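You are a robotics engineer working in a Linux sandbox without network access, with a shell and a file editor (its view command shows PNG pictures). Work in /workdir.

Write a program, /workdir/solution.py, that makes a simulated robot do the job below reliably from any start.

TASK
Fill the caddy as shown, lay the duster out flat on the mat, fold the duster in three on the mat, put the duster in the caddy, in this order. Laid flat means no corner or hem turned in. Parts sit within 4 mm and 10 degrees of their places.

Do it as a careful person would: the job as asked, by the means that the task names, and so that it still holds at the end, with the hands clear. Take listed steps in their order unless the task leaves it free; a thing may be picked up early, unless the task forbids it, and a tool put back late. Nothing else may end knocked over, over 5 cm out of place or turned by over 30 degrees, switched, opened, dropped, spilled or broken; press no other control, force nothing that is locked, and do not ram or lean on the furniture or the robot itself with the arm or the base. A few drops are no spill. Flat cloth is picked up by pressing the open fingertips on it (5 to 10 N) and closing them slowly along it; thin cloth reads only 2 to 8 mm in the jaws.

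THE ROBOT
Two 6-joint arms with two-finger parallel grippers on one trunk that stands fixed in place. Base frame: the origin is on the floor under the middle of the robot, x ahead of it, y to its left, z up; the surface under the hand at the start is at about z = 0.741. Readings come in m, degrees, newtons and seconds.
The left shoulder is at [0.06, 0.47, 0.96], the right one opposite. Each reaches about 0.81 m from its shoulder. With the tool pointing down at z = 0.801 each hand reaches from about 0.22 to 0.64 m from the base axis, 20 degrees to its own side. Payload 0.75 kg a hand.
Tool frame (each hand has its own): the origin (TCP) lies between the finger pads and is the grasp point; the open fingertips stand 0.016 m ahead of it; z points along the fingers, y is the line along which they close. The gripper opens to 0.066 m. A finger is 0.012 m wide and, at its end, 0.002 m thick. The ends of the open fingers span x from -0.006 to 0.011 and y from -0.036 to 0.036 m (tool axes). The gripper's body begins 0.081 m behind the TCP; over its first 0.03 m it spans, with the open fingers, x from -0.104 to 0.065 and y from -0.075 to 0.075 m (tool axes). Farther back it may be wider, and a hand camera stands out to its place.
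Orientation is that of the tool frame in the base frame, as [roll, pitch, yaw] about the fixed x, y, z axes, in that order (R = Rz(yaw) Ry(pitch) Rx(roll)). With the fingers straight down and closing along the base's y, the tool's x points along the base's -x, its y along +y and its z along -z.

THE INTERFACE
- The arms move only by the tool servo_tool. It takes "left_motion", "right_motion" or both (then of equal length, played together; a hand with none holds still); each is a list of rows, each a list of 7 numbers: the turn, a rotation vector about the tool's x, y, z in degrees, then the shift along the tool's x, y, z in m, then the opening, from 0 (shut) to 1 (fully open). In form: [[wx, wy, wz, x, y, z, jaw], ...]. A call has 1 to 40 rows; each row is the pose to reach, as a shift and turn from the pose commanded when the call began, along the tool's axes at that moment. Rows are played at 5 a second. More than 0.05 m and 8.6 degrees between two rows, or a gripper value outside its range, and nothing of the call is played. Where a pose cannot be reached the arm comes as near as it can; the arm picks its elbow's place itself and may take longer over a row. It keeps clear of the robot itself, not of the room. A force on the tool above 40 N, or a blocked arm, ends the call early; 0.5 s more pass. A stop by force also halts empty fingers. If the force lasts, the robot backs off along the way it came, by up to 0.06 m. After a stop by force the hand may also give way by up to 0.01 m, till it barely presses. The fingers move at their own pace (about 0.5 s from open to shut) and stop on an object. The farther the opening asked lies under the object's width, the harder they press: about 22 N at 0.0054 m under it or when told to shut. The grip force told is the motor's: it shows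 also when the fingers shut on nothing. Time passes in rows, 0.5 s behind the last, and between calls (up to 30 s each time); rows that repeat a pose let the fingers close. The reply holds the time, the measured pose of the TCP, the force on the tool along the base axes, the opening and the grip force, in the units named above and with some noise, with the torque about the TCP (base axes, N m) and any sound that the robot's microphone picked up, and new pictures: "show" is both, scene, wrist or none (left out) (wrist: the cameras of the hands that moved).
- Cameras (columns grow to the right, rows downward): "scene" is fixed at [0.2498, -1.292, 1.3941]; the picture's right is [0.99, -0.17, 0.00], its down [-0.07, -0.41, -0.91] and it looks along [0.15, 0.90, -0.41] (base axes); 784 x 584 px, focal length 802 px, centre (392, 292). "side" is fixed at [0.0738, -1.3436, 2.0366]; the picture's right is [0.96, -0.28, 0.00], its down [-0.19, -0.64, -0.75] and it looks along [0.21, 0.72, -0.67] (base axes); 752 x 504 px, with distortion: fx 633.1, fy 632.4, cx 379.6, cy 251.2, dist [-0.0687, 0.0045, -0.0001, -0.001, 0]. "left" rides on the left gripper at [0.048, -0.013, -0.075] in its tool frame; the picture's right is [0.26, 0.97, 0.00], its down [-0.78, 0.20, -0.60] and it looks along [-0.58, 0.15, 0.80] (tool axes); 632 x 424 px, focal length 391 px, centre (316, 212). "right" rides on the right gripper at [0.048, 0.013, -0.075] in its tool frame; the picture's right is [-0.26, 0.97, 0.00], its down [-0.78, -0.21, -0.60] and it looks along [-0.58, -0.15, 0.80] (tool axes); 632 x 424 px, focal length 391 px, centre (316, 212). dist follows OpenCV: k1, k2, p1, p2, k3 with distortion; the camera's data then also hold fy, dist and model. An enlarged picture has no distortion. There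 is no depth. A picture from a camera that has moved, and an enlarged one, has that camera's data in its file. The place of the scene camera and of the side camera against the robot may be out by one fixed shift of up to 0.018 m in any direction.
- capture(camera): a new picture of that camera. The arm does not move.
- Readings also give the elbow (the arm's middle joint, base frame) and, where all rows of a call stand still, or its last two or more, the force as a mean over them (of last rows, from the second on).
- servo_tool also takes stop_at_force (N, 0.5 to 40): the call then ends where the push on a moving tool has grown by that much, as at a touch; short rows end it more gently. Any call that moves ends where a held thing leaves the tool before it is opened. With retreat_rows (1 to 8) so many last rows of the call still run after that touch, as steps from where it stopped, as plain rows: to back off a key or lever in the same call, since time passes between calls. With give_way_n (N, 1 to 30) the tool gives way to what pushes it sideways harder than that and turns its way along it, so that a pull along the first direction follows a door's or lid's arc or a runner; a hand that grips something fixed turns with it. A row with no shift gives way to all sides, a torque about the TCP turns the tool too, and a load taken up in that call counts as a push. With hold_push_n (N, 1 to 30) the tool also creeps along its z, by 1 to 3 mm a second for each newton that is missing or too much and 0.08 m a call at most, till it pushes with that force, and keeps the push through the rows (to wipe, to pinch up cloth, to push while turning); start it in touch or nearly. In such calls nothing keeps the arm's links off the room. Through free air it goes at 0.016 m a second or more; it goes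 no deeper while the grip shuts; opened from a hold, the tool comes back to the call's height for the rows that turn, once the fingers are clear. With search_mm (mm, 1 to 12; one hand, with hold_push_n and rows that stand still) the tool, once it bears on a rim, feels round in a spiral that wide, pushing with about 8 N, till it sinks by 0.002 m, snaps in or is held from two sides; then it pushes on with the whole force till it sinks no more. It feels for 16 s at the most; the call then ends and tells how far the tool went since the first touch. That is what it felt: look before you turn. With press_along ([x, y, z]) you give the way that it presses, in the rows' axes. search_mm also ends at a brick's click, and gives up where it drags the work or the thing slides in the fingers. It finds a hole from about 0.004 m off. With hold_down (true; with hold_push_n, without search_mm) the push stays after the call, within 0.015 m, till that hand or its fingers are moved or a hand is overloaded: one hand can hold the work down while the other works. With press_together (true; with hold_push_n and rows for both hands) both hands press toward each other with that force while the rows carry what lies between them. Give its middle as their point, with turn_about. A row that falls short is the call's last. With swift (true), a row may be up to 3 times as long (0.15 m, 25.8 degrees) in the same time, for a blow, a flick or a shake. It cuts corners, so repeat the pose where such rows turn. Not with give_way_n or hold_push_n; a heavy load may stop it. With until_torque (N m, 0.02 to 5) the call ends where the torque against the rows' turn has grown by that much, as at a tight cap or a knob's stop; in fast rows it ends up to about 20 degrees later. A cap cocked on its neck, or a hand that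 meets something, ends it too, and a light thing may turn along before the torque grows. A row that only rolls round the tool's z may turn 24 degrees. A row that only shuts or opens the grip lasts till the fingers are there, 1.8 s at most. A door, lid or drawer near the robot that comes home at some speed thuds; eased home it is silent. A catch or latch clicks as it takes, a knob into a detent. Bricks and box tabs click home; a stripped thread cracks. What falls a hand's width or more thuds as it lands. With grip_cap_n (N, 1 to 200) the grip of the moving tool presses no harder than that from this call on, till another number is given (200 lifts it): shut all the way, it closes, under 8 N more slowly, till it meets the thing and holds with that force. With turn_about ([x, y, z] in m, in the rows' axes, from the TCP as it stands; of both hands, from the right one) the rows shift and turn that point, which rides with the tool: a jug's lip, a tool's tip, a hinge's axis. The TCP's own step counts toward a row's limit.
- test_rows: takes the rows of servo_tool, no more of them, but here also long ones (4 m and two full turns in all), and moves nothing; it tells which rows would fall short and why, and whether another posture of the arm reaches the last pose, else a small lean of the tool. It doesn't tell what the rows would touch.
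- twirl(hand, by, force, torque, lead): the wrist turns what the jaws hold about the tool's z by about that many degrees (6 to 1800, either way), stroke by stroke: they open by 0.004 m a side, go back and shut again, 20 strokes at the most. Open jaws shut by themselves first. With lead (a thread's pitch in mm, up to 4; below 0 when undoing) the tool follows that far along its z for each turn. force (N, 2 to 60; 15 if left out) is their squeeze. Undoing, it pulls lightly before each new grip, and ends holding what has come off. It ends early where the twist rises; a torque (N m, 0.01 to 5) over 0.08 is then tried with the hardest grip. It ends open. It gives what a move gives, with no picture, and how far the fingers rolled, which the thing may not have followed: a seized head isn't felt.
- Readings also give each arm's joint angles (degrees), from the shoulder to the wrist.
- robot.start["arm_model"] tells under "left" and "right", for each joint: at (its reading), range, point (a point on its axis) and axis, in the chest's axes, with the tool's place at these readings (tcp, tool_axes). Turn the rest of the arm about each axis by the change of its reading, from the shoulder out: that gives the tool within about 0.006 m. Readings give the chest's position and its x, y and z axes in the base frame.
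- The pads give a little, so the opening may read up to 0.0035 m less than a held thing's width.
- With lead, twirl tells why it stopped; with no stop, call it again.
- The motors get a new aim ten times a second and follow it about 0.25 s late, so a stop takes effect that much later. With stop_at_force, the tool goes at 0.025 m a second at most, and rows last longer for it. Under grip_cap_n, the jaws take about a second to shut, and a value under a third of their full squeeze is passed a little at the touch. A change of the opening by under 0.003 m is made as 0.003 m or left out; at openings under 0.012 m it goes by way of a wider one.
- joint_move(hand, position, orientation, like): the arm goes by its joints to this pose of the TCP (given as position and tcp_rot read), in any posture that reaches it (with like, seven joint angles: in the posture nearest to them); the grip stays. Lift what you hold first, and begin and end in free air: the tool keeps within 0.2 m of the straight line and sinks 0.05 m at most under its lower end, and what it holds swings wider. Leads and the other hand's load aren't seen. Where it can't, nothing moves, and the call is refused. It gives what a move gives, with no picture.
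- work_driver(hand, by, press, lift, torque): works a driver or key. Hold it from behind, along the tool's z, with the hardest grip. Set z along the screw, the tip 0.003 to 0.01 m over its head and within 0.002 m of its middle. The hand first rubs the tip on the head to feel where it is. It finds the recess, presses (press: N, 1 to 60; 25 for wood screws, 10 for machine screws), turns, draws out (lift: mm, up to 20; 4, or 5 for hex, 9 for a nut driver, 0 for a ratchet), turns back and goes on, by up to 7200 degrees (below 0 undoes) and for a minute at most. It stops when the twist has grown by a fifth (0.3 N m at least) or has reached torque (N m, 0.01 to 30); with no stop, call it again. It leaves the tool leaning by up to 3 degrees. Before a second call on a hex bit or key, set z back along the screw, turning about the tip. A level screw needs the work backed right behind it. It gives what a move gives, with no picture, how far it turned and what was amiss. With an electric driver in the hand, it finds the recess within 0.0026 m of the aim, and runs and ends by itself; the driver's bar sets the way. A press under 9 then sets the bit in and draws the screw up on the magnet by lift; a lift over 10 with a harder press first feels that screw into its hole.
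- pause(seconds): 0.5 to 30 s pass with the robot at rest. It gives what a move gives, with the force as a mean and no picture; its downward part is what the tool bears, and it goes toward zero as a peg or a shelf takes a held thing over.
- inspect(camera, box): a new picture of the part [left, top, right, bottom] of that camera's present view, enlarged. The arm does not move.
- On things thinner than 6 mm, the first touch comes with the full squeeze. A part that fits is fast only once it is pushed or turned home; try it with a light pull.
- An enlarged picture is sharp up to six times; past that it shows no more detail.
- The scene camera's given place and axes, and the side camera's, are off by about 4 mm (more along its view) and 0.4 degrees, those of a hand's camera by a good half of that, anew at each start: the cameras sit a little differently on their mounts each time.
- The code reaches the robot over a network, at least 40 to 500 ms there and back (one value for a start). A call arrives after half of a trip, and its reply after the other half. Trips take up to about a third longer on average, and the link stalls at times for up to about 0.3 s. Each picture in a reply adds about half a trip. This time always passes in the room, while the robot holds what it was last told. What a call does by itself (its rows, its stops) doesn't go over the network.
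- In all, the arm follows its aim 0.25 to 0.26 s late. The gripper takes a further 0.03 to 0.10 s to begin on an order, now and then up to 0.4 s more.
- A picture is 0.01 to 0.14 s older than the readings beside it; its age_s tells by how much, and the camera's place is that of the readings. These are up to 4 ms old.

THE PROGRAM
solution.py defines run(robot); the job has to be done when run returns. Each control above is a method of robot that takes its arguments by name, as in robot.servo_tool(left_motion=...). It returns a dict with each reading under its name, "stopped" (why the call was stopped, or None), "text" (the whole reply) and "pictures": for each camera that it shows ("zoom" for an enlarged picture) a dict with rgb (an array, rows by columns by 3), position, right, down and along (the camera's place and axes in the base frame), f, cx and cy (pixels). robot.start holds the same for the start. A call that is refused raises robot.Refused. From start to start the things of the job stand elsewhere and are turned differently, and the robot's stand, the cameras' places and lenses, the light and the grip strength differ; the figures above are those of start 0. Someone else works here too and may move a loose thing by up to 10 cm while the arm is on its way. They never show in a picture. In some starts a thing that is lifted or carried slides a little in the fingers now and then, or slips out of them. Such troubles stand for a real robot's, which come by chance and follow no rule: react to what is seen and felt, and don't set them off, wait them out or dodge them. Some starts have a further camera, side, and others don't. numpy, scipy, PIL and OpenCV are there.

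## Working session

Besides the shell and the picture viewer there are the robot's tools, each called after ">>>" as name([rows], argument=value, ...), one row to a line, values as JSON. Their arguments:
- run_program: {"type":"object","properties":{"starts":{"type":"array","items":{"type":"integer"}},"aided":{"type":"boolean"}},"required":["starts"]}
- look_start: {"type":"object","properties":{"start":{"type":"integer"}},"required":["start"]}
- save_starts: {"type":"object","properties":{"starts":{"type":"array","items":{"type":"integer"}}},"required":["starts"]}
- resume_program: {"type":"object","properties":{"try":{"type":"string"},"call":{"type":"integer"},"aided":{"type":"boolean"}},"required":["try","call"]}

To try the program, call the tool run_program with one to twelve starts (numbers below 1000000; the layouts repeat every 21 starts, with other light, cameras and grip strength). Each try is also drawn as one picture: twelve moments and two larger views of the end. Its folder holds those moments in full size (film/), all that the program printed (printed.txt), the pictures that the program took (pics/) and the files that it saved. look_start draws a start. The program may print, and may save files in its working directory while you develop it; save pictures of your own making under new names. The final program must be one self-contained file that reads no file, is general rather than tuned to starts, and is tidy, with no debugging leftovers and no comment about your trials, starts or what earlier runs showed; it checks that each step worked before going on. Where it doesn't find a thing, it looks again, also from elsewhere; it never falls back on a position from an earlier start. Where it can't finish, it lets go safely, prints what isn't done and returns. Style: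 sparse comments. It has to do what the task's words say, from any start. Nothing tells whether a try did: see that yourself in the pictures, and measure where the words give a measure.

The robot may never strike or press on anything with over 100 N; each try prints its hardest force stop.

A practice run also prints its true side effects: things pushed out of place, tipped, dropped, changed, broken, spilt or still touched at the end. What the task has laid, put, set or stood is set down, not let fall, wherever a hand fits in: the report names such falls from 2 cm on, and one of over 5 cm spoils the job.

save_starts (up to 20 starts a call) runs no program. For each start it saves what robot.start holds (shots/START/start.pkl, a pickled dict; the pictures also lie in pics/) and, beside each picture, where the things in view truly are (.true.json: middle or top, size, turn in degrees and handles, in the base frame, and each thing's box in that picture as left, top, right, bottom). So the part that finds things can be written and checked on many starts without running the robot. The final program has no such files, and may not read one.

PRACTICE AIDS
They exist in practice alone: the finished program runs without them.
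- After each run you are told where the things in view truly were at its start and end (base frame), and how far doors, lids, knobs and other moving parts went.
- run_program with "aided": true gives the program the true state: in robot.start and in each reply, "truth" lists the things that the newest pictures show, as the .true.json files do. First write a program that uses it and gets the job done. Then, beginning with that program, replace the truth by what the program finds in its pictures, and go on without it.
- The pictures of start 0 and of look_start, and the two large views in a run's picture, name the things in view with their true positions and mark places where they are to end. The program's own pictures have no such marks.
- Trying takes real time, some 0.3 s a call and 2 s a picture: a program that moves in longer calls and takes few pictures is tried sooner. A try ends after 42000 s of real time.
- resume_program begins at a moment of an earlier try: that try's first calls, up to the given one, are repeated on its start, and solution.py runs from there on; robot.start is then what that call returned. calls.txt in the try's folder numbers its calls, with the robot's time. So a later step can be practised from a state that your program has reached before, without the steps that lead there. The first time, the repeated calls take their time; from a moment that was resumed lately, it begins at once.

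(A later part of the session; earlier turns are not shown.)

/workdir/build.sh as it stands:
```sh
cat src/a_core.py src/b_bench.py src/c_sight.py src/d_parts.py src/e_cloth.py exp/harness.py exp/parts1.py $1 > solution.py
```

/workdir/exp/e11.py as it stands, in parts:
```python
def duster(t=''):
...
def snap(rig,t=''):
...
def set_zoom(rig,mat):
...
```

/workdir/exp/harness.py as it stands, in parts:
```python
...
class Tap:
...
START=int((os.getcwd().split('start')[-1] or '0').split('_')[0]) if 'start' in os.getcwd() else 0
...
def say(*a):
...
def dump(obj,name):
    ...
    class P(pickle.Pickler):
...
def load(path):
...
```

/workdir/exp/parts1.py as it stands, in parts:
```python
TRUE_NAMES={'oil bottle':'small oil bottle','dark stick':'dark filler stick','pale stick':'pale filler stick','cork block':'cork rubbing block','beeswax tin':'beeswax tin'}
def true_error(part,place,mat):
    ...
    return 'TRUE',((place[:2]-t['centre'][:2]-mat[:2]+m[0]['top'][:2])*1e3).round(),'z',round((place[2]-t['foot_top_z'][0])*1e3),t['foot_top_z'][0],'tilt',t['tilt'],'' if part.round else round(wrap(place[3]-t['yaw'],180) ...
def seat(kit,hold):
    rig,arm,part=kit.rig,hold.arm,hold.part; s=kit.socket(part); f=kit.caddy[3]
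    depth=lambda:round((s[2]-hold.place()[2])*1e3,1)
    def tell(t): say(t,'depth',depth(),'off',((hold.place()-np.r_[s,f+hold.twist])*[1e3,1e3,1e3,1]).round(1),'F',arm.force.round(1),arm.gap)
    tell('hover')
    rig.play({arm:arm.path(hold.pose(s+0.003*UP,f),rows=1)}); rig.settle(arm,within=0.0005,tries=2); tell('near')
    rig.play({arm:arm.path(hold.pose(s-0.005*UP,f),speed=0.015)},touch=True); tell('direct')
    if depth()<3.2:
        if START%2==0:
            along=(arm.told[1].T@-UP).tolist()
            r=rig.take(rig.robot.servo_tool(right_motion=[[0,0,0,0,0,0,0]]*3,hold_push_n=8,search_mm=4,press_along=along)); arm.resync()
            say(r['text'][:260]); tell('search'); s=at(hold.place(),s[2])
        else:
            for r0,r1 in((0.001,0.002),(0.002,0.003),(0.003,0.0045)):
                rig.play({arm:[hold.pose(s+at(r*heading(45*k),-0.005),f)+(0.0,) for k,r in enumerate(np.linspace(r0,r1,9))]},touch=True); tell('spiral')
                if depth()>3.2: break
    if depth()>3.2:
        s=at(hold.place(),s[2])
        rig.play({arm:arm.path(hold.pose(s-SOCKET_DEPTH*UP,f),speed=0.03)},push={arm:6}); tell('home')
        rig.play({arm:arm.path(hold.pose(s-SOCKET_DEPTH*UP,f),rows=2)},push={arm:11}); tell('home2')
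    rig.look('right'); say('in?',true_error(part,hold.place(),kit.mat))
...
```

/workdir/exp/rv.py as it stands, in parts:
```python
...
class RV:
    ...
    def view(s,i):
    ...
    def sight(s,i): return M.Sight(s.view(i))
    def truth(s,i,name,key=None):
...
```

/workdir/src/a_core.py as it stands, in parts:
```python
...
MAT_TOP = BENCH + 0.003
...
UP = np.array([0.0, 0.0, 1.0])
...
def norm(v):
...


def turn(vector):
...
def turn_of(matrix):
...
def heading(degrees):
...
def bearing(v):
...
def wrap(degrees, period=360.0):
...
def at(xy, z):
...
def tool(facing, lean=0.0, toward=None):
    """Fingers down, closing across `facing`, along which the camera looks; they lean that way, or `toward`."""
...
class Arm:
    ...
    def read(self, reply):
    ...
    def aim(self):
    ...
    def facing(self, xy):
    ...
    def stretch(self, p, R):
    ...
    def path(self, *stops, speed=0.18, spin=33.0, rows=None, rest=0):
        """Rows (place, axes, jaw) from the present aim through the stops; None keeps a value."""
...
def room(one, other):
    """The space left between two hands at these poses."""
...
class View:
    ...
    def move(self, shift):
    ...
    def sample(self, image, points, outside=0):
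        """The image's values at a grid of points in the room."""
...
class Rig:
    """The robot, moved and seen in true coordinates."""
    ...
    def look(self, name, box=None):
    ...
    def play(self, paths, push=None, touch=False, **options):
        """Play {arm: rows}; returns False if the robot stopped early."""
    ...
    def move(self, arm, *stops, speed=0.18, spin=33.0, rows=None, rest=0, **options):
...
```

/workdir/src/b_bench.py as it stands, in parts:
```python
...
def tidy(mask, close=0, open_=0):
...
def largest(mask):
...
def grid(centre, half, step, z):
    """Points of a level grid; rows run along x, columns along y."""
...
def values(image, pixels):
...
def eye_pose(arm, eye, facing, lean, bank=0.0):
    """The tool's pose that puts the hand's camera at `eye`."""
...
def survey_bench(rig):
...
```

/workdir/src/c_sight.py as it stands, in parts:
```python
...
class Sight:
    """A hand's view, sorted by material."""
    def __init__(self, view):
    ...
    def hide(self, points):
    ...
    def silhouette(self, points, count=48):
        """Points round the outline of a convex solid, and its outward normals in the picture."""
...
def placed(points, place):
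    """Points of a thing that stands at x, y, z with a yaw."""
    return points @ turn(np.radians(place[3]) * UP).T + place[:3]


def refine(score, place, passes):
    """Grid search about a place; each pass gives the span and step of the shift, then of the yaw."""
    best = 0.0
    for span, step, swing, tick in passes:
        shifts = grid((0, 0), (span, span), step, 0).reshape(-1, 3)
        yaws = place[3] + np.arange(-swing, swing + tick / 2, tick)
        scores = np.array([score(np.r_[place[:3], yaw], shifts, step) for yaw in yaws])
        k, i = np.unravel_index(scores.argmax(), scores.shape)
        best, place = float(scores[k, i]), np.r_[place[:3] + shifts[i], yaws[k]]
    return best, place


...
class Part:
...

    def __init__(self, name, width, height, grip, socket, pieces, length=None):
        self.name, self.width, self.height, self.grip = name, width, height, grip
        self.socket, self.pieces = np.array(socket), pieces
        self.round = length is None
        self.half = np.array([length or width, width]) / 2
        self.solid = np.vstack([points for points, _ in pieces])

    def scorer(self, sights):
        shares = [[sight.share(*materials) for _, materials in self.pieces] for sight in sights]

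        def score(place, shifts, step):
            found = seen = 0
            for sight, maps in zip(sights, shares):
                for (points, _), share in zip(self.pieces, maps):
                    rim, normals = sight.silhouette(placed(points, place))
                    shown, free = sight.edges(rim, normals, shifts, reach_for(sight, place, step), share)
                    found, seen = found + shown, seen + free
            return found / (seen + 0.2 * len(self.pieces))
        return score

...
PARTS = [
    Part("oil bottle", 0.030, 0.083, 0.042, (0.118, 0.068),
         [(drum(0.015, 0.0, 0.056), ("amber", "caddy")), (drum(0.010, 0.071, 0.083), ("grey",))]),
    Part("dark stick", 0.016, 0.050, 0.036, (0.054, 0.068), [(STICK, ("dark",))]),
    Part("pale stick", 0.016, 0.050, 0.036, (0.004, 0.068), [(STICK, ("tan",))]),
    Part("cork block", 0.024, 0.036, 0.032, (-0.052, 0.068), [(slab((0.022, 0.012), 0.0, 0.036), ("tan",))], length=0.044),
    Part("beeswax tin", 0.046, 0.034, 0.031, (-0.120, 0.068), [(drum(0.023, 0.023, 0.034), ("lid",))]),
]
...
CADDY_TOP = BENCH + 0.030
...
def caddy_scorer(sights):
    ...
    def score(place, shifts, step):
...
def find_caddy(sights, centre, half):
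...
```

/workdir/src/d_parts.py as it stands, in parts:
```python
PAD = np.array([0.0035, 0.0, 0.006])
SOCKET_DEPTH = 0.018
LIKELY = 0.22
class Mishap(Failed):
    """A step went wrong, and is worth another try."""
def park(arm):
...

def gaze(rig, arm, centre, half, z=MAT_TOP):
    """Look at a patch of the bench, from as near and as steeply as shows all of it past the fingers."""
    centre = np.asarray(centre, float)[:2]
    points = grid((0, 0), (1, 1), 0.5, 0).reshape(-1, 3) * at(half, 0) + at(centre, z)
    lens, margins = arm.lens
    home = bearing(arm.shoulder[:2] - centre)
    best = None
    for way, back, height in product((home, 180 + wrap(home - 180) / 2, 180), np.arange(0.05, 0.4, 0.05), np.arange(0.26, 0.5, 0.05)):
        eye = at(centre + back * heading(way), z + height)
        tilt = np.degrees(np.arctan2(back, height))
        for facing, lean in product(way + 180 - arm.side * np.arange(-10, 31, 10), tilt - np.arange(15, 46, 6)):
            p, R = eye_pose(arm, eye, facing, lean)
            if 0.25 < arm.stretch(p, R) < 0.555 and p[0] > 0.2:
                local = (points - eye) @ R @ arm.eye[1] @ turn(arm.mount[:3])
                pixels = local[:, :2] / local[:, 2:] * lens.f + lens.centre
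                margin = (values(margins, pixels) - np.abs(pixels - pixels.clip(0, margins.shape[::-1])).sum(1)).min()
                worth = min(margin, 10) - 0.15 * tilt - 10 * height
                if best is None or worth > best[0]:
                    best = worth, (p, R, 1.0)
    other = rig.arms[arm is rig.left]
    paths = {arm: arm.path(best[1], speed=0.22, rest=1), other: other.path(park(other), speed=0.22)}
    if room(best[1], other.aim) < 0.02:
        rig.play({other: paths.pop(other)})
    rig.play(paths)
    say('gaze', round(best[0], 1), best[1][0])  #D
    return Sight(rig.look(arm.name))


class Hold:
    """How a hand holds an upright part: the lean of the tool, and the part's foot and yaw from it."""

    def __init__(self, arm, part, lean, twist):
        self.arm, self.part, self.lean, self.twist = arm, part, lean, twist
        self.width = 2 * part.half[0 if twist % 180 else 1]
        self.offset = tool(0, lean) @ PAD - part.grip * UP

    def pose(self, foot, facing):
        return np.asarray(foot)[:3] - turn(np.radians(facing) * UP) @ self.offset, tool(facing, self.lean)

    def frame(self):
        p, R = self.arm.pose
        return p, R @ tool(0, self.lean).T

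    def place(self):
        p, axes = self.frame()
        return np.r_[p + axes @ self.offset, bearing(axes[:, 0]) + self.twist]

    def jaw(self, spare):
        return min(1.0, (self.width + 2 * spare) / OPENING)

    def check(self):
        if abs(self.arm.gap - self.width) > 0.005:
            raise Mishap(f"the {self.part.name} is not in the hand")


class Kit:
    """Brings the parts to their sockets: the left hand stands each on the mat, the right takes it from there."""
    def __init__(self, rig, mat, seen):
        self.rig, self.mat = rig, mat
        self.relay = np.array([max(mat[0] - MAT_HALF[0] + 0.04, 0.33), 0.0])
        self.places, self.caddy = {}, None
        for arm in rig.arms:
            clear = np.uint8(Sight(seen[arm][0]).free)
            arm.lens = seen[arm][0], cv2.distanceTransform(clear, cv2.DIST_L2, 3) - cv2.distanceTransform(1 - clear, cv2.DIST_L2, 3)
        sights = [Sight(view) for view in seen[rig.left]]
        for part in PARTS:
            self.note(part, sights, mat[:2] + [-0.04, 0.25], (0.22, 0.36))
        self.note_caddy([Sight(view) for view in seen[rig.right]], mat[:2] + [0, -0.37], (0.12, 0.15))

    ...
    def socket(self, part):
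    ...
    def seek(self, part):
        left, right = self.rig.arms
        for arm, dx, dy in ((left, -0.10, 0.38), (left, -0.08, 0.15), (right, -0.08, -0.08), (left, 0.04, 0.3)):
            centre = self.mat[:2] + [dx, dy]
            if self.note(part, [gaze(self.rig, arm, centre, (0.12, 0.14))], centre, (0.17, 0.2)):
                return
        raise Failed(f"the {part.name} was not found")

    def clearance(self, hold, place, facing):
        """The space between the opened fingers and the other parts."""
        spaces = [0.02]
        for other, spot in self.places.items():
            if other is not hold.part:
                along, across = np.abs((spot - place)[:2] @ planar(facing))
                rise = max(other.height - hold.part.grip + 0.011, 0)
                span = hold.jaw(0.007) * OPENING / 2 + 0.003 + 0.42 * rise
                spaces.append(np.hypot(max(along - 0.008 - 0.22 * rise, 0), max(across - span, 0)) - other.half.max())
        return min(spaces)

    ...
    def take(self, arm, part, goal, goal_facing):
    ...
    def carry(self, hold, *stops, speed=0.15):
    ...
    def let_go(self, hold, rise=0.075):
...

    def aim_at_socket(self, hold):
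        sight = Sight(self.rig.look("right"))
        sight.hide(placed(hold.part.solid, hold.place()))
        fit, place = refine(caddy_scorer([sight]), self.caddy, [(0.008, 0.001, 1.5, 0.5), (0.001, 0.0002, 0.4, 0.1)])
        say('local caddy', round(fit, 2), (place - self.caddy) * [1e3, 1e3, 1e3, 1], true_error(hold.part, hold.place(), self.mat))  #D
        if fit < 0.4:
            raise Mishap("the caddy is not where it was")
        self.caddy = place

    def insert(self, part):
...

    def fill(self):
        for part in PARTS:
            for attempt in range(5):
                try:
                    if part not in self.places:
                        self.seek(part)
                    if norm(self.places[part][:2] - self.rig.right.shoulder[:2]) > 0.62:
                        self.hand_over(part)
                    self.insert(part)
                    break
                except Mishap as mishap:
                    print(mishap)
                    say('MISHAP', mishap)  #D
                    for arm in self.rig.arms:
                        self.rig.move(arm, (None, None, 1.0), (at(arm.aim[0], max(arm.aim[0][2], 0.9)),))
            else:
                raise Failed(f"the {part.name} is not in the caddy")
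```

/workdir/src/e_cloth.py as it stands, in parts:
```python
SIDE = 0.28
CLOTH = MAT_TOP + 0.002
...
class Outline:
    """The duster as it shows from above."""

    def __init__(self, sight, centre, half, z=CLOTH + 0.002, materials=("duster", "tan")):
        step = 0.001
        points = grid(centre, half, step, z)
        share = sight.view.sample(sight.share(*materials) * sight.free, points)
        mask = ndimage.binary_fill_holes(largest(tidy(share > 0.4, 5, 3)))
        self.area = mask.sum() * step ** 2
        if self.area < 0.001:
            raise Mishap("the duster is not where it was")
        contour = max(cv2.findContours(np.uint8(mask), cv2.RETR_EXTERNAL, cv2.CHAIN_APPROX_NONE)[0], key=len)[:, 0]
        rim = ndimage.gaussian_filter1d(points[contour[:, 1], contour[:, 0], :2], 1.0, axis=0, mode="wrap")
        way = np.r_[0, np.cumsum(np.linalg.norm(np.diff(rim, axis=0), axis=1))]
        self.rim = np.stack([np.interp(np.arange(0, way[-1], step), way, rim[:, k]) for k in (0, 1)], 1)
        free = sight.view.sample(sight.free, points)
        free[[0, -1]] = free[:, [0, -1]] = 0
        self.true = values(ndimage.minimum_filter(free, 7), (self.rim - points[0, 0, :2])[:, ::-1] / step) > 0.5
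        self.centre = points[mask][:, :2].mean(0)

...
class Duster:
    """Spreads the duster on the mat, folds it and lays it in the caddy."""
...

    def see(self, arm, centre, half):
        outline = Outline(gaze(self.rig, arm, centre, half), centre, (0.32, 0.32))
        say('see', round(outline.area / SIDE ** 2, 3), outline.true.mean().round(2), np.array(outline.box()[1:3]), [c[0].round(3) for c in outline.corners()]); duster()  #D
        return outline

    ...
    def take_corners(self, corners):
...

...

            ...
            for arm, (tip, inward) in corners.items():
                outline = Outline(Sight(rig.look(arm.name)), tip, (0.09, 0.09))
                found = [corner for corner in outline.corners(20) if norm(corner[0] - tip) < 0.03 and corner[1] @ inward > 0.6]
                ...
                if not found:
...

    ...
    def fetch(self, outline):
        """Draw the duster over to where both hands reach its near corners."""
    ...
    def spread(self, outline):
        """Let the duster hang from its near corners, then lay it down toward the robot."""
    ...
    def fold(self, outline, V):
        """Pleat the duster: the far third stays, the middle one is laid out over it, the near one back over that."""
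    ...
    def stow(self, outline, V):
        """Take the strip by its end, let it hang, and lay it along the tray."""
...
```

View /tmp/a.png

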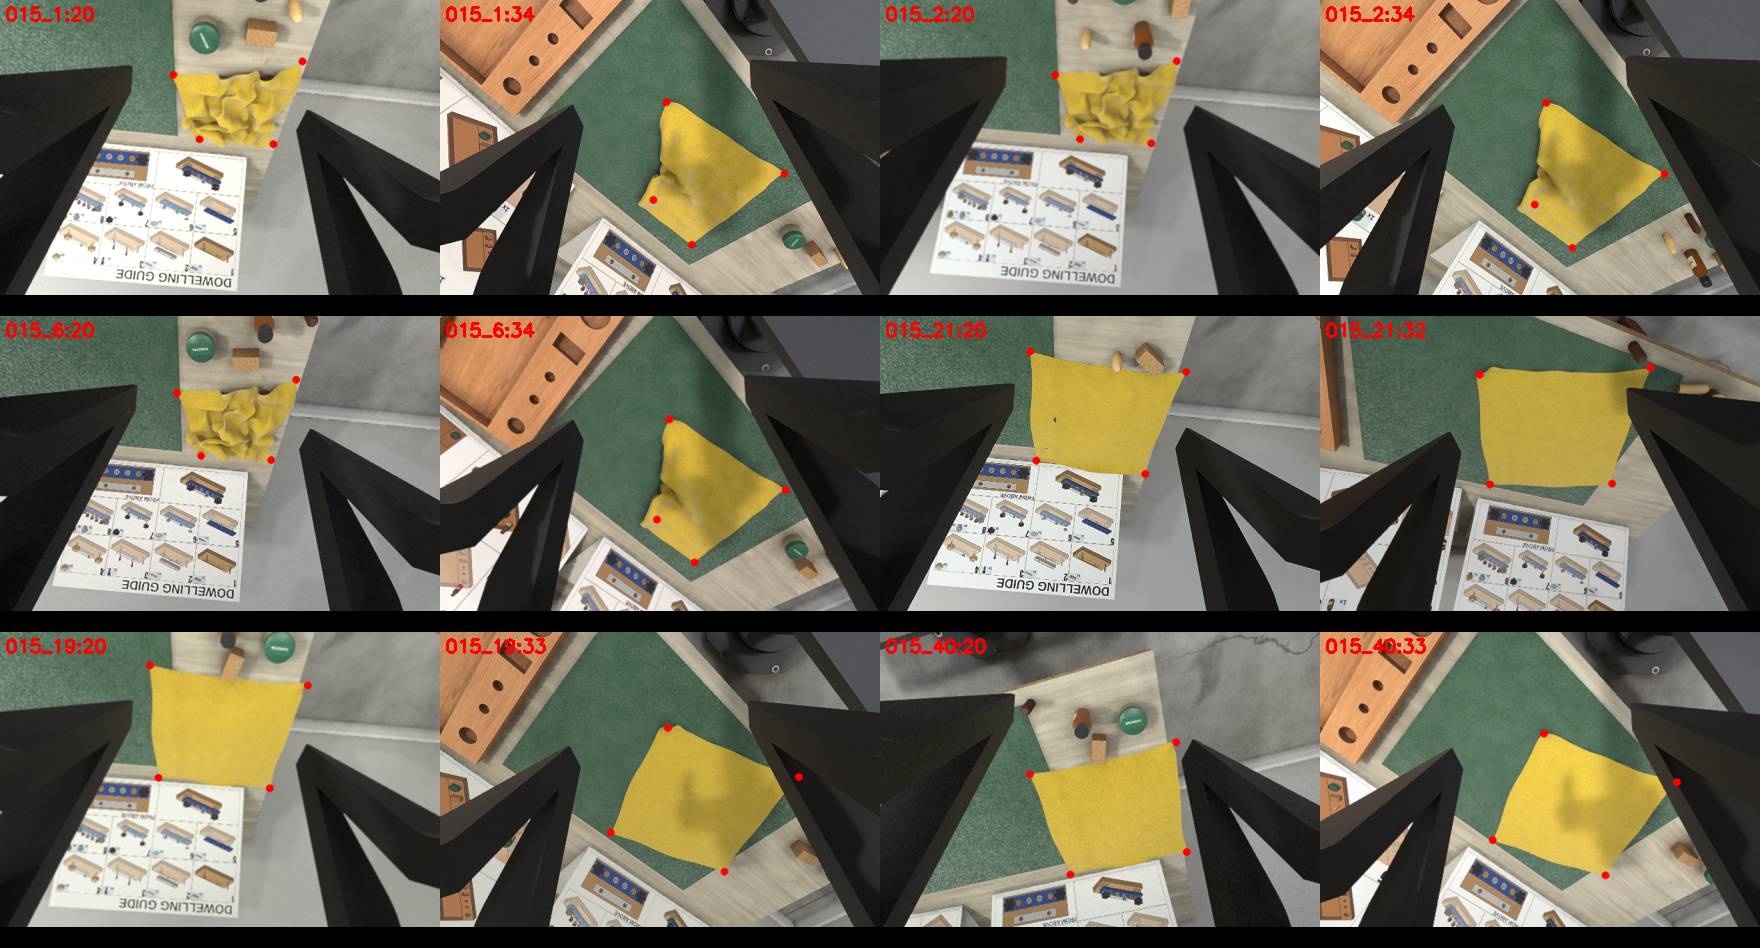

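```bash
cd /workdir; python3 - <<'E'
import json,glob,numpy as np
for s in range(21):
    T={}
    for f in glob.glob(f'shots/{s}/pics/*.true.json'):
        j=json.load(open(f)); j=j if isinstance(j,list) else j.get('things',j)
        for t in j: T[t['name']+('/top' if 'top' in t else '')]=t
    m=T['mat/top']['top']; d=T['duster']; c=np.array(d['own_corners'])
    print(s,m[:2],d['lies_open'],((c[:,:2]-m[:2])*1e3).round().astype(int).tolist(),'caddy',((np.array(T['caddy']['centre'][:2])-m[:2])*1e3).round(),T['caddy']['yaw'])
E
```

```text
0 [0.49, -0.035] 1.0 [[-40, 488], [-50, 208], [232, 193], [243, 471]] caddy [ -19. -377.] -93.0
1 [0.44, 0.015] 0.51 [[-27, 466], [22, 246], [193, 296], [186, 465]] caddy [ -12. -381.] -91.0
2 [0.44, 0.015] 0.51 [[-27, 466], [22, 245], [193, 296], [186, 465]] caddy [  -9. -369.] -91.0
3 [0.44, 0.015] 0.51 [[-27, 466], [22, 245], [193, 296], [186, 465]] caddy [ -15. -365.] -87.0
4 [0.49, 0.115] 1.0 [[-60, 475], [-52, 197], [231, 205], [220, 484]] caddy [  25. -368.] -85.0
5 [0.44, 0.015] 0.98 [[-30, 449], [-61, 190], [216, 137], [241, 414]] caddy [  16. -367.] -90.0
6 [0.44, 0.015] 0.51 [[-27, 466], [22, 245], [193, 296], [186, 465]] caddy [  16. -369.] -86.0
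7 [0.49, -0.035] 1.0 [[-52, 482], [-48, 202], [234, 203], [230, 481]] caddy [   6. -373.] -93.0
8 [0.49, -0.035] 1.0 [[-36, 481], [-56, 211], [224, 177], [244, 455]] caddy [  15. -363.] -86.0
9 [0.44, 0.015] 0.51 [[-27, 466], [22, 245], [193, 296], [186, 465]] caddy [  29. -372.] -96.0
10 [0.49, -0.035] 0.51 [[-27, 466], [22, 246], [193, 296], [186, 465]] caddy [   1. -380.] -93.0
11 [0.49, -0.035] 1.0 [[-52, 438], [-35, 157], [239, 173], [229, 449]] caddy [  12. -372.] -84.0
12 [0.49, -0.035] 0.51 [[-27, 466], [22, 245], [193, 296], [186, 465]] caddy [  16. -390.] -90.0
13 [0.49, -0.085] 0.51 [[-27, 466], [22, 245], [193, 296], [186, 465]] caddy [  28. -384.] -88.0
14 [0.49, 0.065] 1.0 [[-65, 428], [-44, 155], [237, 168], [215, 443]] caddy [ -16. -364.] -87.0
15 [0.49, -0.035] 0.51 [[-27, 466], [22, 245], [193, 296], [186, 465]] caddy [  33. -377.] -88.0
16 [0.54, 0.065] 0.51 [[-27, 466], [22, 245], [193, 296], [186, 465]] caddy [  -5. -367.] -85.0
17 [0.49, -0.035] 1.0 [[-52, 444], [-41, 177], [236, 182], [226, 460]] caddy [   4. -366.] -89.0
18 [0.49, -0.035] 0.98 [[-46, 445], [-46, 178], [234, 169], [236, 450]] caddy [  17. -381.] -91.0
19 [0.49, -0.035] 1.0 [[-50, 490], [-60, 211], [224, 202], [228, 482]] caddy [  35. -383.] -90.0
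20 [0.49, -0.035] 1.0 [[-60, 466], [-59, 192], [222, 184], [223, 464]] caddy [   6. -379.] -91.0
```

```bash
cd /workdir; python3 - <<'E'
p='src/c_sight.py'; s=open(p).read()
s=s.replace('''    """Points of a thing that stands at x, y, z with a yaw."""
    return points @ turn(np.radians(place[3]) * UP).T + place[:3]
''','''    """Points of a thing at x, y, z with a yaw and, if more follows, a turn about its own axes."""
    axes = turn(np.radians(place[3]) * UP)
    return points @ (axes @ turn(place[4:]) if len(place) > 4 else axes).T + place[:3]
''')
s=s.replace('''score(np.r_[place[:3], yaw], shifts, step)''','''score(np.r_[place[:3], yaw, place[4:]], shifts, step)''')
s=s.replace('''np.r_[place[:3] + shifts[i], yaws[k]]''','''np.r_[place[:3] + shifts[i], yaws[k], place[4:]]''')
s=s.replace('''    def __init__(self, name, width, height, grip, socket, pieces, length=None):
        self.name, self.width, self.height, self.grip = name, width, height, grip
''','''    def __init__(self, name, width, height, socket, pieces, length=None):
        self.name, self.width, self.height = name, width, height
''')
s=s.replace('0.083, 0.042, (','0.083, (').replace('0.050, 0.036, (','0.050, (').replace('0.036, 0.032, (','0.036, (').replace('0.034, 0.031, (','0.034, (')
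s=s.replace('''    def scorer(self, sights):
''','''    def scorer(self, sights, sunk=0.0):
''').replace('''sight.silhouette(placed(points, place))
                    shown''','''sight.silhouette(placed(np.maximum(points, [-1, -1, sunk]), place))
                    shown''')
open(p,'w').write(s)
p='src/d_parts.py'; s=open(p).read()
s=s.replace('SOCKET_DEPTH = 0.018','GRIP = 0.032\nSOCKET_DEPTH = 0.016')
s=s.replace('hold.part.grip','GRIP').replace('part.grip','GRIP')
s=s.replace('''    def pose(self, foot, facing):
        return np.asarray(foot)[:3] - turn(np.radians(facing) * UP) @ self.offset, tool(facing, self.lean)
''','''    def pose(self, foot, facing, tilt=(0, 0)):
        """The tool's pose; the part's top may lean by `tilt` degrees along and across the facing."""
        axes = turn(np.radians(facing) * UP) @ turn(np.radians([-tilt[1], tilt[0], 0]))
        return np.asarray(foot)[:3] - axes @ self.offset, axes @ tool(0, self.lean)
''')
s=s.replace('''    def jaw(self, spare):
''','''    def slip(self, sight, sunk=0.0):
        """How the part has swung and slid between the pads: the fit, the angle, and its foot from the tool."""
        score, (p, axes) = self.part.scorer([sight], sunk), self.frame()
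        pad, twist = tool(0, self.lean) @ PAD, turn(np.radians(self.twist) * UP)
        best = 0.0, 0.0, np.zeros(3)
        for swing, tick, span, step in ((32, 4, (0.006, 0.014), 0.002), (4, 1, (0.002, 0.003), 0.0005)):
            shifts = best[2] + grid((0, 0), span, step, 0).reshape(-1, 3)[:, [0, 2, 1]]
            fits = []
            for angle in best[1] + np.arange(-swing, swing + 1, tick):
                pitch = turn([0, np.radians(angle), 0])
                foot = pad + pitch @ (self.offset - pad)
                scores = score(np.r_[p + axes @ foot, 0, turn_of(axes @ pitch @ twist)], shifts @ axes.T, step / 2)
                scores = scores - 0.002 * abs(angle) - 6 * np.linalg.norm(shifts, axis=1)
                fits.append((scores.max(), angle, shifts[scores.argmax()], foot))
            best = max(fits, key=lambda fit: fit[0])
        return best[0], best[1], best[2] + best[3]

    def jaw(self, spare):
''')
open(p,'w').write(s)
E
sh build.sh exp/e11.py; cat > exp/t_hand.py <<'E'
import sys,re,time; sys.path.insert(0,'/workdir/exp')
from rv import *
ims=[];lab=[]
for run in sys.argv[1:]:
    r=RV(run); arm=r.rig.right; P={p.name:p for p in M.PARTS}
    for l in open(r.d+'/notes.txt'):
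        i=int(l[1:].split()[0]) if l[0]=='[' else 0
        m=re.search(r'note (\w+ \w+)',l)
        if m: part=P[m.group(1)]
        m=re.search(r'offset ([\d.]+) \S+ \[([^\]]*)\]',l)
        if m: h=M.Hold(arm,part,float(m.group(1)),0 if part.round else 90); h.offset=np.array(m.group(2).split(),float)/1e3
        m=re.search(r'\] (local caddy|in\?)',l)
        if m:
            s=r.sight(i); t=r.truth(i,M.TRUE_NAMES[part.name]); sunk=max(0,0.77-h.place()[2]); t0=time.process_time()
            f,a,foot=h.slip(s,sunk)
            print(run,i,part.name[:6],m.group(1)[:2],'%.2f'%f,a,((foot-h.offset)*1e3).round(1),'true dz',round((t['foot_top_z'][0]-h.place()[2])*1e3),'tilt',t['tilt'],'%.1fs'%(time.process_time()-t0))
E
python3 exp/t_hand.py 015_20 015_17 015_16 015_4
```

```text
015_20 49 oil bo lo 0.17 -2.0 [ 2.  0. -0.] true dz -3 tilt 1 0.5s
015_20 60 oil bo in 0.03 -34.0 [28.4  0.   8.7] true dz -3 tilt 1 0.0s
015_20 92 dark s lo 0.34 -2.0 [ 1.3  0.  -0. ] true dz -2 tilt 2 0.0s
015_20 103 dark s in 0.21 -4.0 [-0.3  0.   4. ] true dz -2 tilt 1 0.0s
015_20 133 pale s lo 0.20 -2.0 [1.9 0.  5. ] true dz -1 tilt 1 0.0s
015_20 145 pale s in 0.07 -30.0 [18.3  0.   9.6] true dz 11 tilt 26 0.0s
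015_20 177 cork b lo 0.27 -3.0 [ 1.7  0.  -1. ] true dz -2 tilt 1 0.0s
015_20 189 cork b in 0.26 -2.0 [ 1.7  0.  -0.5] true dz -2 tilt 0 0.0s
015_17 49 oil bo lo 0.15 -2.0 [1.5 0.  1.5] true dz 2 tilt 0 0.5s
015_17 61 oil bo in 0.07 0.0 [0.5 0.  0.5] true dz 1 tilt 0 0.0s
015_17 92 dark s lo 0.33 -2.0 [2.2 0.  2.1] true dz 3 tilt 1 0.0s
015_17 104 dark s in 0.28 3.0 [-0.3  0.   0.5] true dz 2 tilt 0 0.0s
015_17 120 pale s lo 0.28 -2.0 [0.3 0.  1. ] true dz 1 tilt 0 0.0s
015_17 132 pale s in 0.20 -1.0 [-0.9  0.   2. ] true dz 1 tilt 0 0.0s
015_17 166 cork b lo 0.29 2.0 [-0.2  0.  -5.5] true dz -1 tilt 1 0.0s
015_17 178 cork b in 0.22 7.0 [-4.6  0.  -1.3] true dz -1 tilt 6 0.0s
015_17 208 beeswa lo 0.17 0.0 [0. 0. 1.] true dz 2 tilt 0 0.0s
015_17 219 beeswa in 0.24 11.0 [-2.9  0.   2.1] true dz 1 tilt 1 0.0s
015_16 44 oil bo lo 0.11 -3.0 [1.7 0.  0.6] true dz -1 tilt 1 0.5s
015_16 54 oil bo in 0.11 -11.0 [8.2 0.  0.3] true dz -4 tilt 10 0.0s
015_16 84 dark s lo 0.32 0.0 [ 0.   0.  -0.5] true dz 0 tilt 1 0.0s
015_4 49 oil bo lo 0.17 -5.0 [3.9 0.  3.4] true dz 2 tilt 1 0.6s
015_4 60 oil bo in 0.12 -6.0 [7.7 0.  1.4] true dz 1 tilt 1 0.0s
015_4 95 dark s lo 0.35 -2.0 [-0.8  0.   1.6] true dz 1 tilt 1 0.0s
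015_4 107 dark s in 0.33 5.0 [-5.1  0.   1. ] true dz 1 tilt 2 0.0s
015_4 139 pale s lo 0.28 0.0 [0.  0.  1.5] true dz 1 tilt 1 0.0s
015_4 149 pale s in 0.35 5.0 [-4.2  0.   1. ] true dz 1 tilt 1 0.0s
015_4 177 cork b lo 0.28 -2.0 [0.5 0.  0.5] true dz 1 tilt 1 0.0s
015_4 185 cork b in 0.21 5.0 [-1.6  0.   0.6] true dz 1 tilt 0 0.0s
015_4 215 beeswa lo 0.15 -5.0 [ 1.9  0.  -0.8] true dz 1 tilt 0 0.0s
015_4 224 beeswa in 0.18 13.0 [-6.3  0.   4.9] true dz 1 tilt 0 0.0s
```

```bash
cd /workdir; python3 - <<'E'
p='src/d_parts.py'; s=open(p).read()
a=s.index('    def slip(self'); b=s.index('    def jaw(self, spare):'); s=s[:a]+s[b:]
a=s.index('def gaze('); b=s.index('class Hold:')
s=s[:a]+'''def viewpoint(arm, centre, half, z, beside):
    """The pose from which a hand sees a whole patch past its fingers, as near and as steeply as can be."""
    centre = np.asarray(centre, float)[:2]
    points = grid((0, 0), (1, 1), 0.5, 0).reshape(-1, 3) * at(half, 0) + at(centre, z)
    lens, margins = arm.lens
    home = bearing(arm.shoulder[:2] - centre)
    options = []
    for way, back, height in product((home, 180 + wrap(home - 180) / 2, 180), np.arange(0.05, 0.4, 0.05), np.arange(0.26, 0.5, 0.05)):
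        eye = at(centre + back * heading(way), z + height)
        tilt = np.degrees(np.arctan2(back, height))
        for facing, lean in product(way + 180 - arm.side * np.arange(-10, 31, 10), tilt - np.arange(15, 46, 6)):
            p, R = eye_pose(arm, eye, facing, lean)
            if 0.25 < arm.stretch(p, R) < 0.555 and p[0] > 0.2 and beside(p):
                local = (points - eye) @ R @ arm.eye[1] @ turn(arm.mount[:3])
                pixels = local[:, :2] / local[:, 2:] * lens.f + lens.centre
                margin = (values(margins, pixels) - np.abs(pixels - pixels.clip(0, margins.shape[::-1])).sum(1)).min()
                options.append((min(margin, 10) - 0.15 * tilt - 10 * height, (p, R, 1.0)))
    if not options:
        raise Mishap(f"the {arm.name} hand cannot look there")
    say('view', arm.name, round(max(o[0] for o in options), 1))  #D
    return max(options, key=lambda option: option[0])[1]


def gaze(rig, patches, z=MAT_TOP):
    """Look at {arm: (centre, half)}; two hands keep to their sides, and one with nothing to see stands back."""
    middle = np.mean([centre[1] for centre, _ in patches.values()])
    poses = {arm: park(arm) for arm in rig.arms}
    for arm, patch in patches.items():
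        poses[arm] = viewpoint(arm, *patch, z, lambda p: len(patches) == 1 or (p[1] - middle) * arm.side > 0.14)
    paths = {arm: arm.path(pose, speed=0.22, rest=1) for arm, pose in poses.items()}
    for arm, other in (rig.arms, rig.arms[::-1]):
        if len(paths) == 2 and min(room(row, other.aim) for row in paths[arm]) < 0.02:
            rig.play({other: paths.pop(other)})
    rig.play(paths)
    return [Sight(rig.look(arm.name)) for arm in patches]


'''+s[b:]
s=s.replace('[gaze(self.rig, arm, centre, (0.12, 0.14))]','gaze(self.rig, {arm: (centre, (0.12, 0.14))})')
s=s.replace('self.places, self.caddy = {}, None','self.places, self.seated, self.caddy = {}, [], None')
a=s.index('    def aim_at_socket'); b=s.index('    def fill(self)')
s=s[:a]+'''    def seat_of(self, part):
        return np.r_[self.socket(part) - SOCKET_DEPTH * UP, self.caddy[3] + 90]

    def caddy_sight(self, hold):
        sight = Sight(self.rig.look("right"))
        sight.hide(placed(hold.part.solid, hold.place()))
        return sight

    def beside(self, hold, rise=0.022):
        """The place next to the socket from which the held part does not hide it."""
        return placed(at(hold.part.socket + [-0.008 - 0.0007 * hold.lean, 0.022 + hold.part.half[0]], rise), self.caddy), self.caddy[3]

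    def aim_at_socket(self, hold):
        """Fit the caddy anew from close by; if it seems to have moved, look for it from higher up first."""
        for least in (0.45, 0.25):
            sight = self.caddy_sight(hold)
            for part in self.seated:
                sight.hide(placed(np.maximum(part.solid, [-1, -1, SOCKET_DEPTH]), self.seat_of(part)))
            fit, place = refine(caddy_scorer([sight]), self.caddy, [(0.008, 0.001, 1.5, 0.5), (0.001, 0.0002, 0.4, 0.1)])
            say('local caddy', round(fit, 2), ((place - self.caddy) * [1e3, 1e3, 1e3, 1]).round(1), true_error(hold.part, hold.place(), self.mat))  #D
            if fit > least:
                self.caddy = place
                return
            self.carry(hold, self.beside(hold, 0.13))
            fit, place = find_caddy([self.caddy_sight(hold)], self.caddy[:2], (0.1, 0.1))
            say('wide caddy', round(fit, 2), ((place - self.caddy) * [1e3, 1e3, 1e3, 1]).round(1))  #D
            if fit > 0.4:
                self.caddy = place
            self.carry(hold, self.beside(hold, 0.13), self.beside(hold))
        raise Mishap("the caddy is not where it was")

    def insert(self, part):
        rig, arm = self.rig, self.rig.right
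        hold, facing = self.take(arm, part, self.socket(part), self.caddy[3])
        beside, end = self.beside(hold)
        self.carry(hold, (at(hold.place(), beside[2]), facing), speed=0.1)
        self.carry(hold, (beside + 0.02 * at(heading(end + 90), 0), end), (beside, end))
        seat(self, hold)  #D
        self.let_go(hold)
        self.seated.append(part)
        rig.move(arm, (arm.aim[0] - 0.025 * at(heading(end), 0),))
        fit, place = refine(part.scorer([Sight(rig.look("right"))], SOCKET_DEPTH), self.seat_of(part), [(0.012, 0.001, 0, 1), (0.001, 0.0003, 0, 1)])
        say('after', round(fit, 2), ((place - self.seat_of(part)) * 1e3).round(1)[:2], true_error(part, self.seat_of(part), self.mat))  #D

'''+s[b:]
open(p,'w').write(s)

p='src/e_cloth.py'; s=open(p).read()
s=s.replace('''    def __init__(self, sight, centre, half, z=CLOTH + 0.002, materials=("duster", "tan")):
        step = 0.001
        points = grid(centre, half, step, z)
        share = sight.view.sample(sight.share(*materials) * sight.free, points)
        mask = ndimage.binary_fill_holes(largest(tidy(share > 0.4, 5, 3)))
''','''    def __init__(self, sights, centre, half, z=CLOTH + 0.002, materials=("duster", "tan")):
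        step = 0.001
        points = grid(centre, half, step, z)
        share = sum(sight.view.sample(sight.share(*materials) * sight.free, points) for sight in sights)
        free = sum(sight.view.sample(sight.free, points) for sight in sights)
        mask = ndimage.binary_fill_holes(largest(tidy(share > 0.4 * np.maximum(free, 1), 5, 3)))
''').replace('''        free = sight.view.sample(sight.free, points)
        free[[0''','''        free[[0''')
s=s.replace('''    def see(self, arm, centre, half):
        outline = Outline(gaze(self.rig, arm, centre, half), centre, (0.32, 0.32))
''','''    def see(self, centre, half, arms=None):
        """The outline about this place, each hand looking at its side of it."""
        arms = arms or self.rig.arms
        shift = np.array([0, half[1] / 3 * (len(arms) - 1)])
        outline = Outline(gaze(self.rig, {arm: (centre + arm.side * shift, half - shift) for arm in arms}), centre, (0.32, 0.32))
''').replace('Outline(Sight(rig.look(arm.name)), tip','Outline([Sight(rig.look(arm.name))], tip')
open(p,'w').write(s)

p='exp/parts1.py'; s=open(p).read()
a=s.index('def seat(kit'); s=s[:a]+'''def lead_in(kit,hold,mode,shift):
    rig,arm,part=kit.rig,hold.arm,hold.part; f=kit.caddy[3]; A=turn(np.radians(f)*UP); s0=kit.socket(part); s=s0+A@at(shift,0); bias=np.zeros(3); log=[]
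    def pose(o,tilt=(0,0)): return hold.pose(s+A@np.array(o)/1e3-bias,f,tilt)
    def off(): return A.T@(hold.place()[:3]-s)*1e3
    def go(name,*stops,speed=0.04,push=None,trim=None):
        rig.play({arm:arm.path(*[pose(*x) for x in stops],speed=speed,spin=20)},touch=True,push=push and {arm:push})
        e=off()-stops[-1][0]
        if trim: bias[:]+=A@e/1e3
        log.append('%s(%.1f,%.1f,%.1f|%.0f)'%(name,*(e if trim else off()),arm.force[2]))
    out=1 if START%4<2 else 0
    if mode=='P':
        go('a',([4*out,9,17],),trim=1); go('b',([2*out,4,10],),trim=1); go('c',([-0.5,0,4],),speed=0.03)
    else:
        r=part.half*1e3; e=min(0.5*r[0],6); ex=0 if part.round else 3.5
        tilt=(0 if part.round else -8,-np.degrees(np.arcsin(DIP/r[0])))
        go('a',([4*out+ex,e+9,20],tilt),trim=1); go('b',([2*out+ex,e+4,12],tilt),trim=1)
        go('c',([ex,e,5],tilt),([ex,e,-1],tilt),speed=0.02,push=3)
        go('s',([-0.5*ex,-2.5,-1.5],tilt),speed=0.008,push=3)
        go('u',([-0.3*ex,-1.5,-4],),push=2)
    spot=[-0.5,0] if mode=='P' else [0,0]
    for k in range(6):
        z=off()[2]
        if z<-5: spot=list(off()[:2])
        go('d',(spot+[z-6.5],),speed=0.03)
        if off()[2]>z-1.5: break
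    depth=-off()[2]; rig.look('right')
    say('TRY',part.name[:6],hold.lean,mode,np.array(shift)*1e3,'IN' if depth>9 else 'OUT',' '.join(log),true_error(part,hold.place(),kit.mat)[4:])
    return depth>9
DIP=2.5 if START%3 else 1.6
def seat(kit,hold):
    T=[('P',0,0),('T',0,0),('P',1.5,0),('T',2.5,0),('P',0,1.5),('T',0,2.5)] if START%2 else [('T',0,0),('P',0,0),('T',-2.5,0),('P',-1.5,0),('T',0,-2.5),('P',0,-1.5)]
    for k,(mode,x,y) in enumerate(T+[('T',0,0),('P',0,0),('T',1.5,0),('T',-1.5,0)]):
        kit.aim_at_socket(hold)
        if lead_in(kit,hold,mode,(x/1e3,y/1e3)) and k>=len(T)-1: return
        if k<len(T)+3:
            kit.carry(hold,(at(hold.place(),CADDY_TOP+0.028),kit.caddy[3]),speed=0.06); b=kit.beside(hold); kit.carry(hold,(b[0]+[0,0.01,0.006],b[1]),b)
def parts_main(robot):
    rig=Rig(robot); mat,seen=survey_bench(rig); kit=Kit(rig,mat,seen); dump((rig,kit),'survey'); kit.fill()
    gaze(rig,{rig.right:(kit.caddy[:2]+[0,0.06],(0.15,0.05))},0.78)
'''
open(p,'w').write(s)

p='exp/e11.py'; s=open(p).read()
a=s.index('    V={19'); s=s[:a]+'''    V={19:{},0:dict(over=0.012,w=0.066),1:dict(h1=-0.01,over=0.012,w=0.05),10:dict(h2=0.0,over=0.006,force=0,inset=0.015),13:dict(over=0.02,h2=0.015,inset=0.04),16:dict(h1=0.01,w=0.04)}.get(START)
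    if V is None: return parts_main(robot)
    V=dict(B,**V); rig=Rig(robot); mat,seen=survey_bench(rig); kit=Kit(rig,mat,seen); D=Duster(rig,kit); dump((rig,kit),'survey'); L,R=rig.arms; set_zoom(rig,mat)
    say('gauge',mat[:2]-truth('mat')['top'][:2])
    D.fetch(D.see(mat[:2]+[0.08,0.3],(0.16,0.15),[L]))
    o=D.see(D.middle+[0.01,0.05],(0.17,0.19))
    for k in range(2):
        D.spread(o); o=D.see(D.middle,(0.16,0.165))
        if o.area>0.93*SIDE**2: break
    D.fold(o,V); o=D.see(np.array([0.49,D.middle[1]]),(0.08,0.165)); snap(rig,'folded')
    tray=D.stow(o,V); Outline(gaze(rig,{R:(tray,(0.17,0.08))}),tray,(0.2,0.12)); duster('end')
'''
open('exp/e12.py','w').write(s)
E
sh build.sh exp/e12.py; (python3 exp/mock.py runs/013_start16 37 & python3 exp/mock.py runs/014_start19 19; wait); grep -E "TRY|after|wide" /tmp/mock/x_start37/notes.txt | cut -c1-260 | sed -n '1,3p;7,8p'; grep -E "view|see" /tmp/mock/x_start19/notes.txt | cut -c1-150
```

```text
[85 t=131] end duster [[0.44, 0.455, 0.74], [0.43, 0.176, 0.744], [0.714, 0.167, 0.741], [0.718, 0.447, 0.741]] 1.0 0.746
[85 t=131] end
 calls 67 shots 13 sim 131 cpu 8
[563 t=699] view right 3.0
[565 t=701] end
 calls 547 shots 91 sim 701 cpu 14
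[51 t=67] TRY oil bo 23.0 P [0. 0.] IN a(-0.0,-0.0,-0.0|13) b(0.0,0.0,0.0|13) c(-0.5,0.0,4.0|13) d(-0.5,0.0,-2.5|13) d(-0.5,0.0,-9.0|13) d(-0.5,0.0,-15.5|13) d(-0.5,0.0,-22.0|13) d(-0.5,0.0,-28.5|13) d(-0.5,0.0,-35.0|13) (0.74, 'tilt', 0, '')
[66 t=86] TRY oil bo 23.0 T [0. 0.] IN a(-0.0,0.0,0.0|13) b(0.0,-0.0,-0.0|13) c(0.0,6.0,-1.0|13) s(0.0,-2.5,-1.5|13) u(0.0,-1.5,-4.0|13) d(0.0,0.0,-10.5|13) d(0.0,0.0,-17.0|13) d(0.0,0.0,-23.5|13) d(0.0,0.0,-30.0|13) d(0.0,0.0,-36.5|13) d(0.0,0.0,-43.0|13) (0.
[79 t=101] TRY oil bo 23.0 P [1.5 0. ] IN a(-0.0,-0.0,-0.0|13) b(0.0,0.0,0.0|13) c(-0.5,0.0,4.0|13) d(-0.5,0.0,-2.5|13) d(-0.5,0.0,-9.0|13) d(-0.5,0.0,-15.5|13) d(-0.5,0.0,-22.0|13) d(-0.5,0.0,-28.5|13) d(-0.5,0.0,-35.0|13) (0.74, 'tilt', 0, '')
[127 t=158] after -0.01 [-0.7 2.5] ('TRUE', ([280., -635.]), 'z', 14, 0.74, 'tilt', 0, '')
[160 t=201] TRY dark s 9.0 P [0. 0.] IN a(-0.0,-0.0,-0.0|13) b(0.0,0.0,0.0|13) c(-0.5,0.0,4.0|13) d(-0.5,0.0,-2.5|13) d(-0.5,0.0,-9.0|13) d(-0.5,0.0,-15.5|13) d(-0.5,0.0,-22.0|13) d(-0.5,0.0,-28.5|13) d(-0.5,0.0,-35.0|13) (0.74, 'tilt', 0, '')
[18 t=19] view left -2.9
[20 t=22] see 1.027 0.86 [0.335 0.285] [([0.43 , 0.176]), ([0.716, 0.167]), ([0.721, 0.447]), ([0.44 , 0.456]), ([0.388, 0.332])]
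[30 t=38] view left -13.0
[30 t=38] view right -17.2
[33 t=41] see 0.884 1.0 [0.263 0.262] [([0.396, -0.09 ]), ([0.656, -0.09 ]), ([0.656, 0.17 ]), ([0.395, 0.17 ])]
[45 t=65] view left -2.0
[45 t=65] view right -1.4
[48 t=69] see 1.023 1.0 [0.2836 0.282 ] [([0.325, -0.139]), ([0.605, -0.14 ]), ([0.606, 0.14 ]), ([0.325, 0.139])]
[64 t=94] view left 1.7
[64 t=94] view right 2.0
[67 t=97] see 0.353 1.0 [0.282 0.097] [([0.441, -0.14 ]), ([0.535, -0.14 ]), ([0.535, 0.14 ]), ([0.44, 0.14])]
[83 t=128] view right 3.0
```

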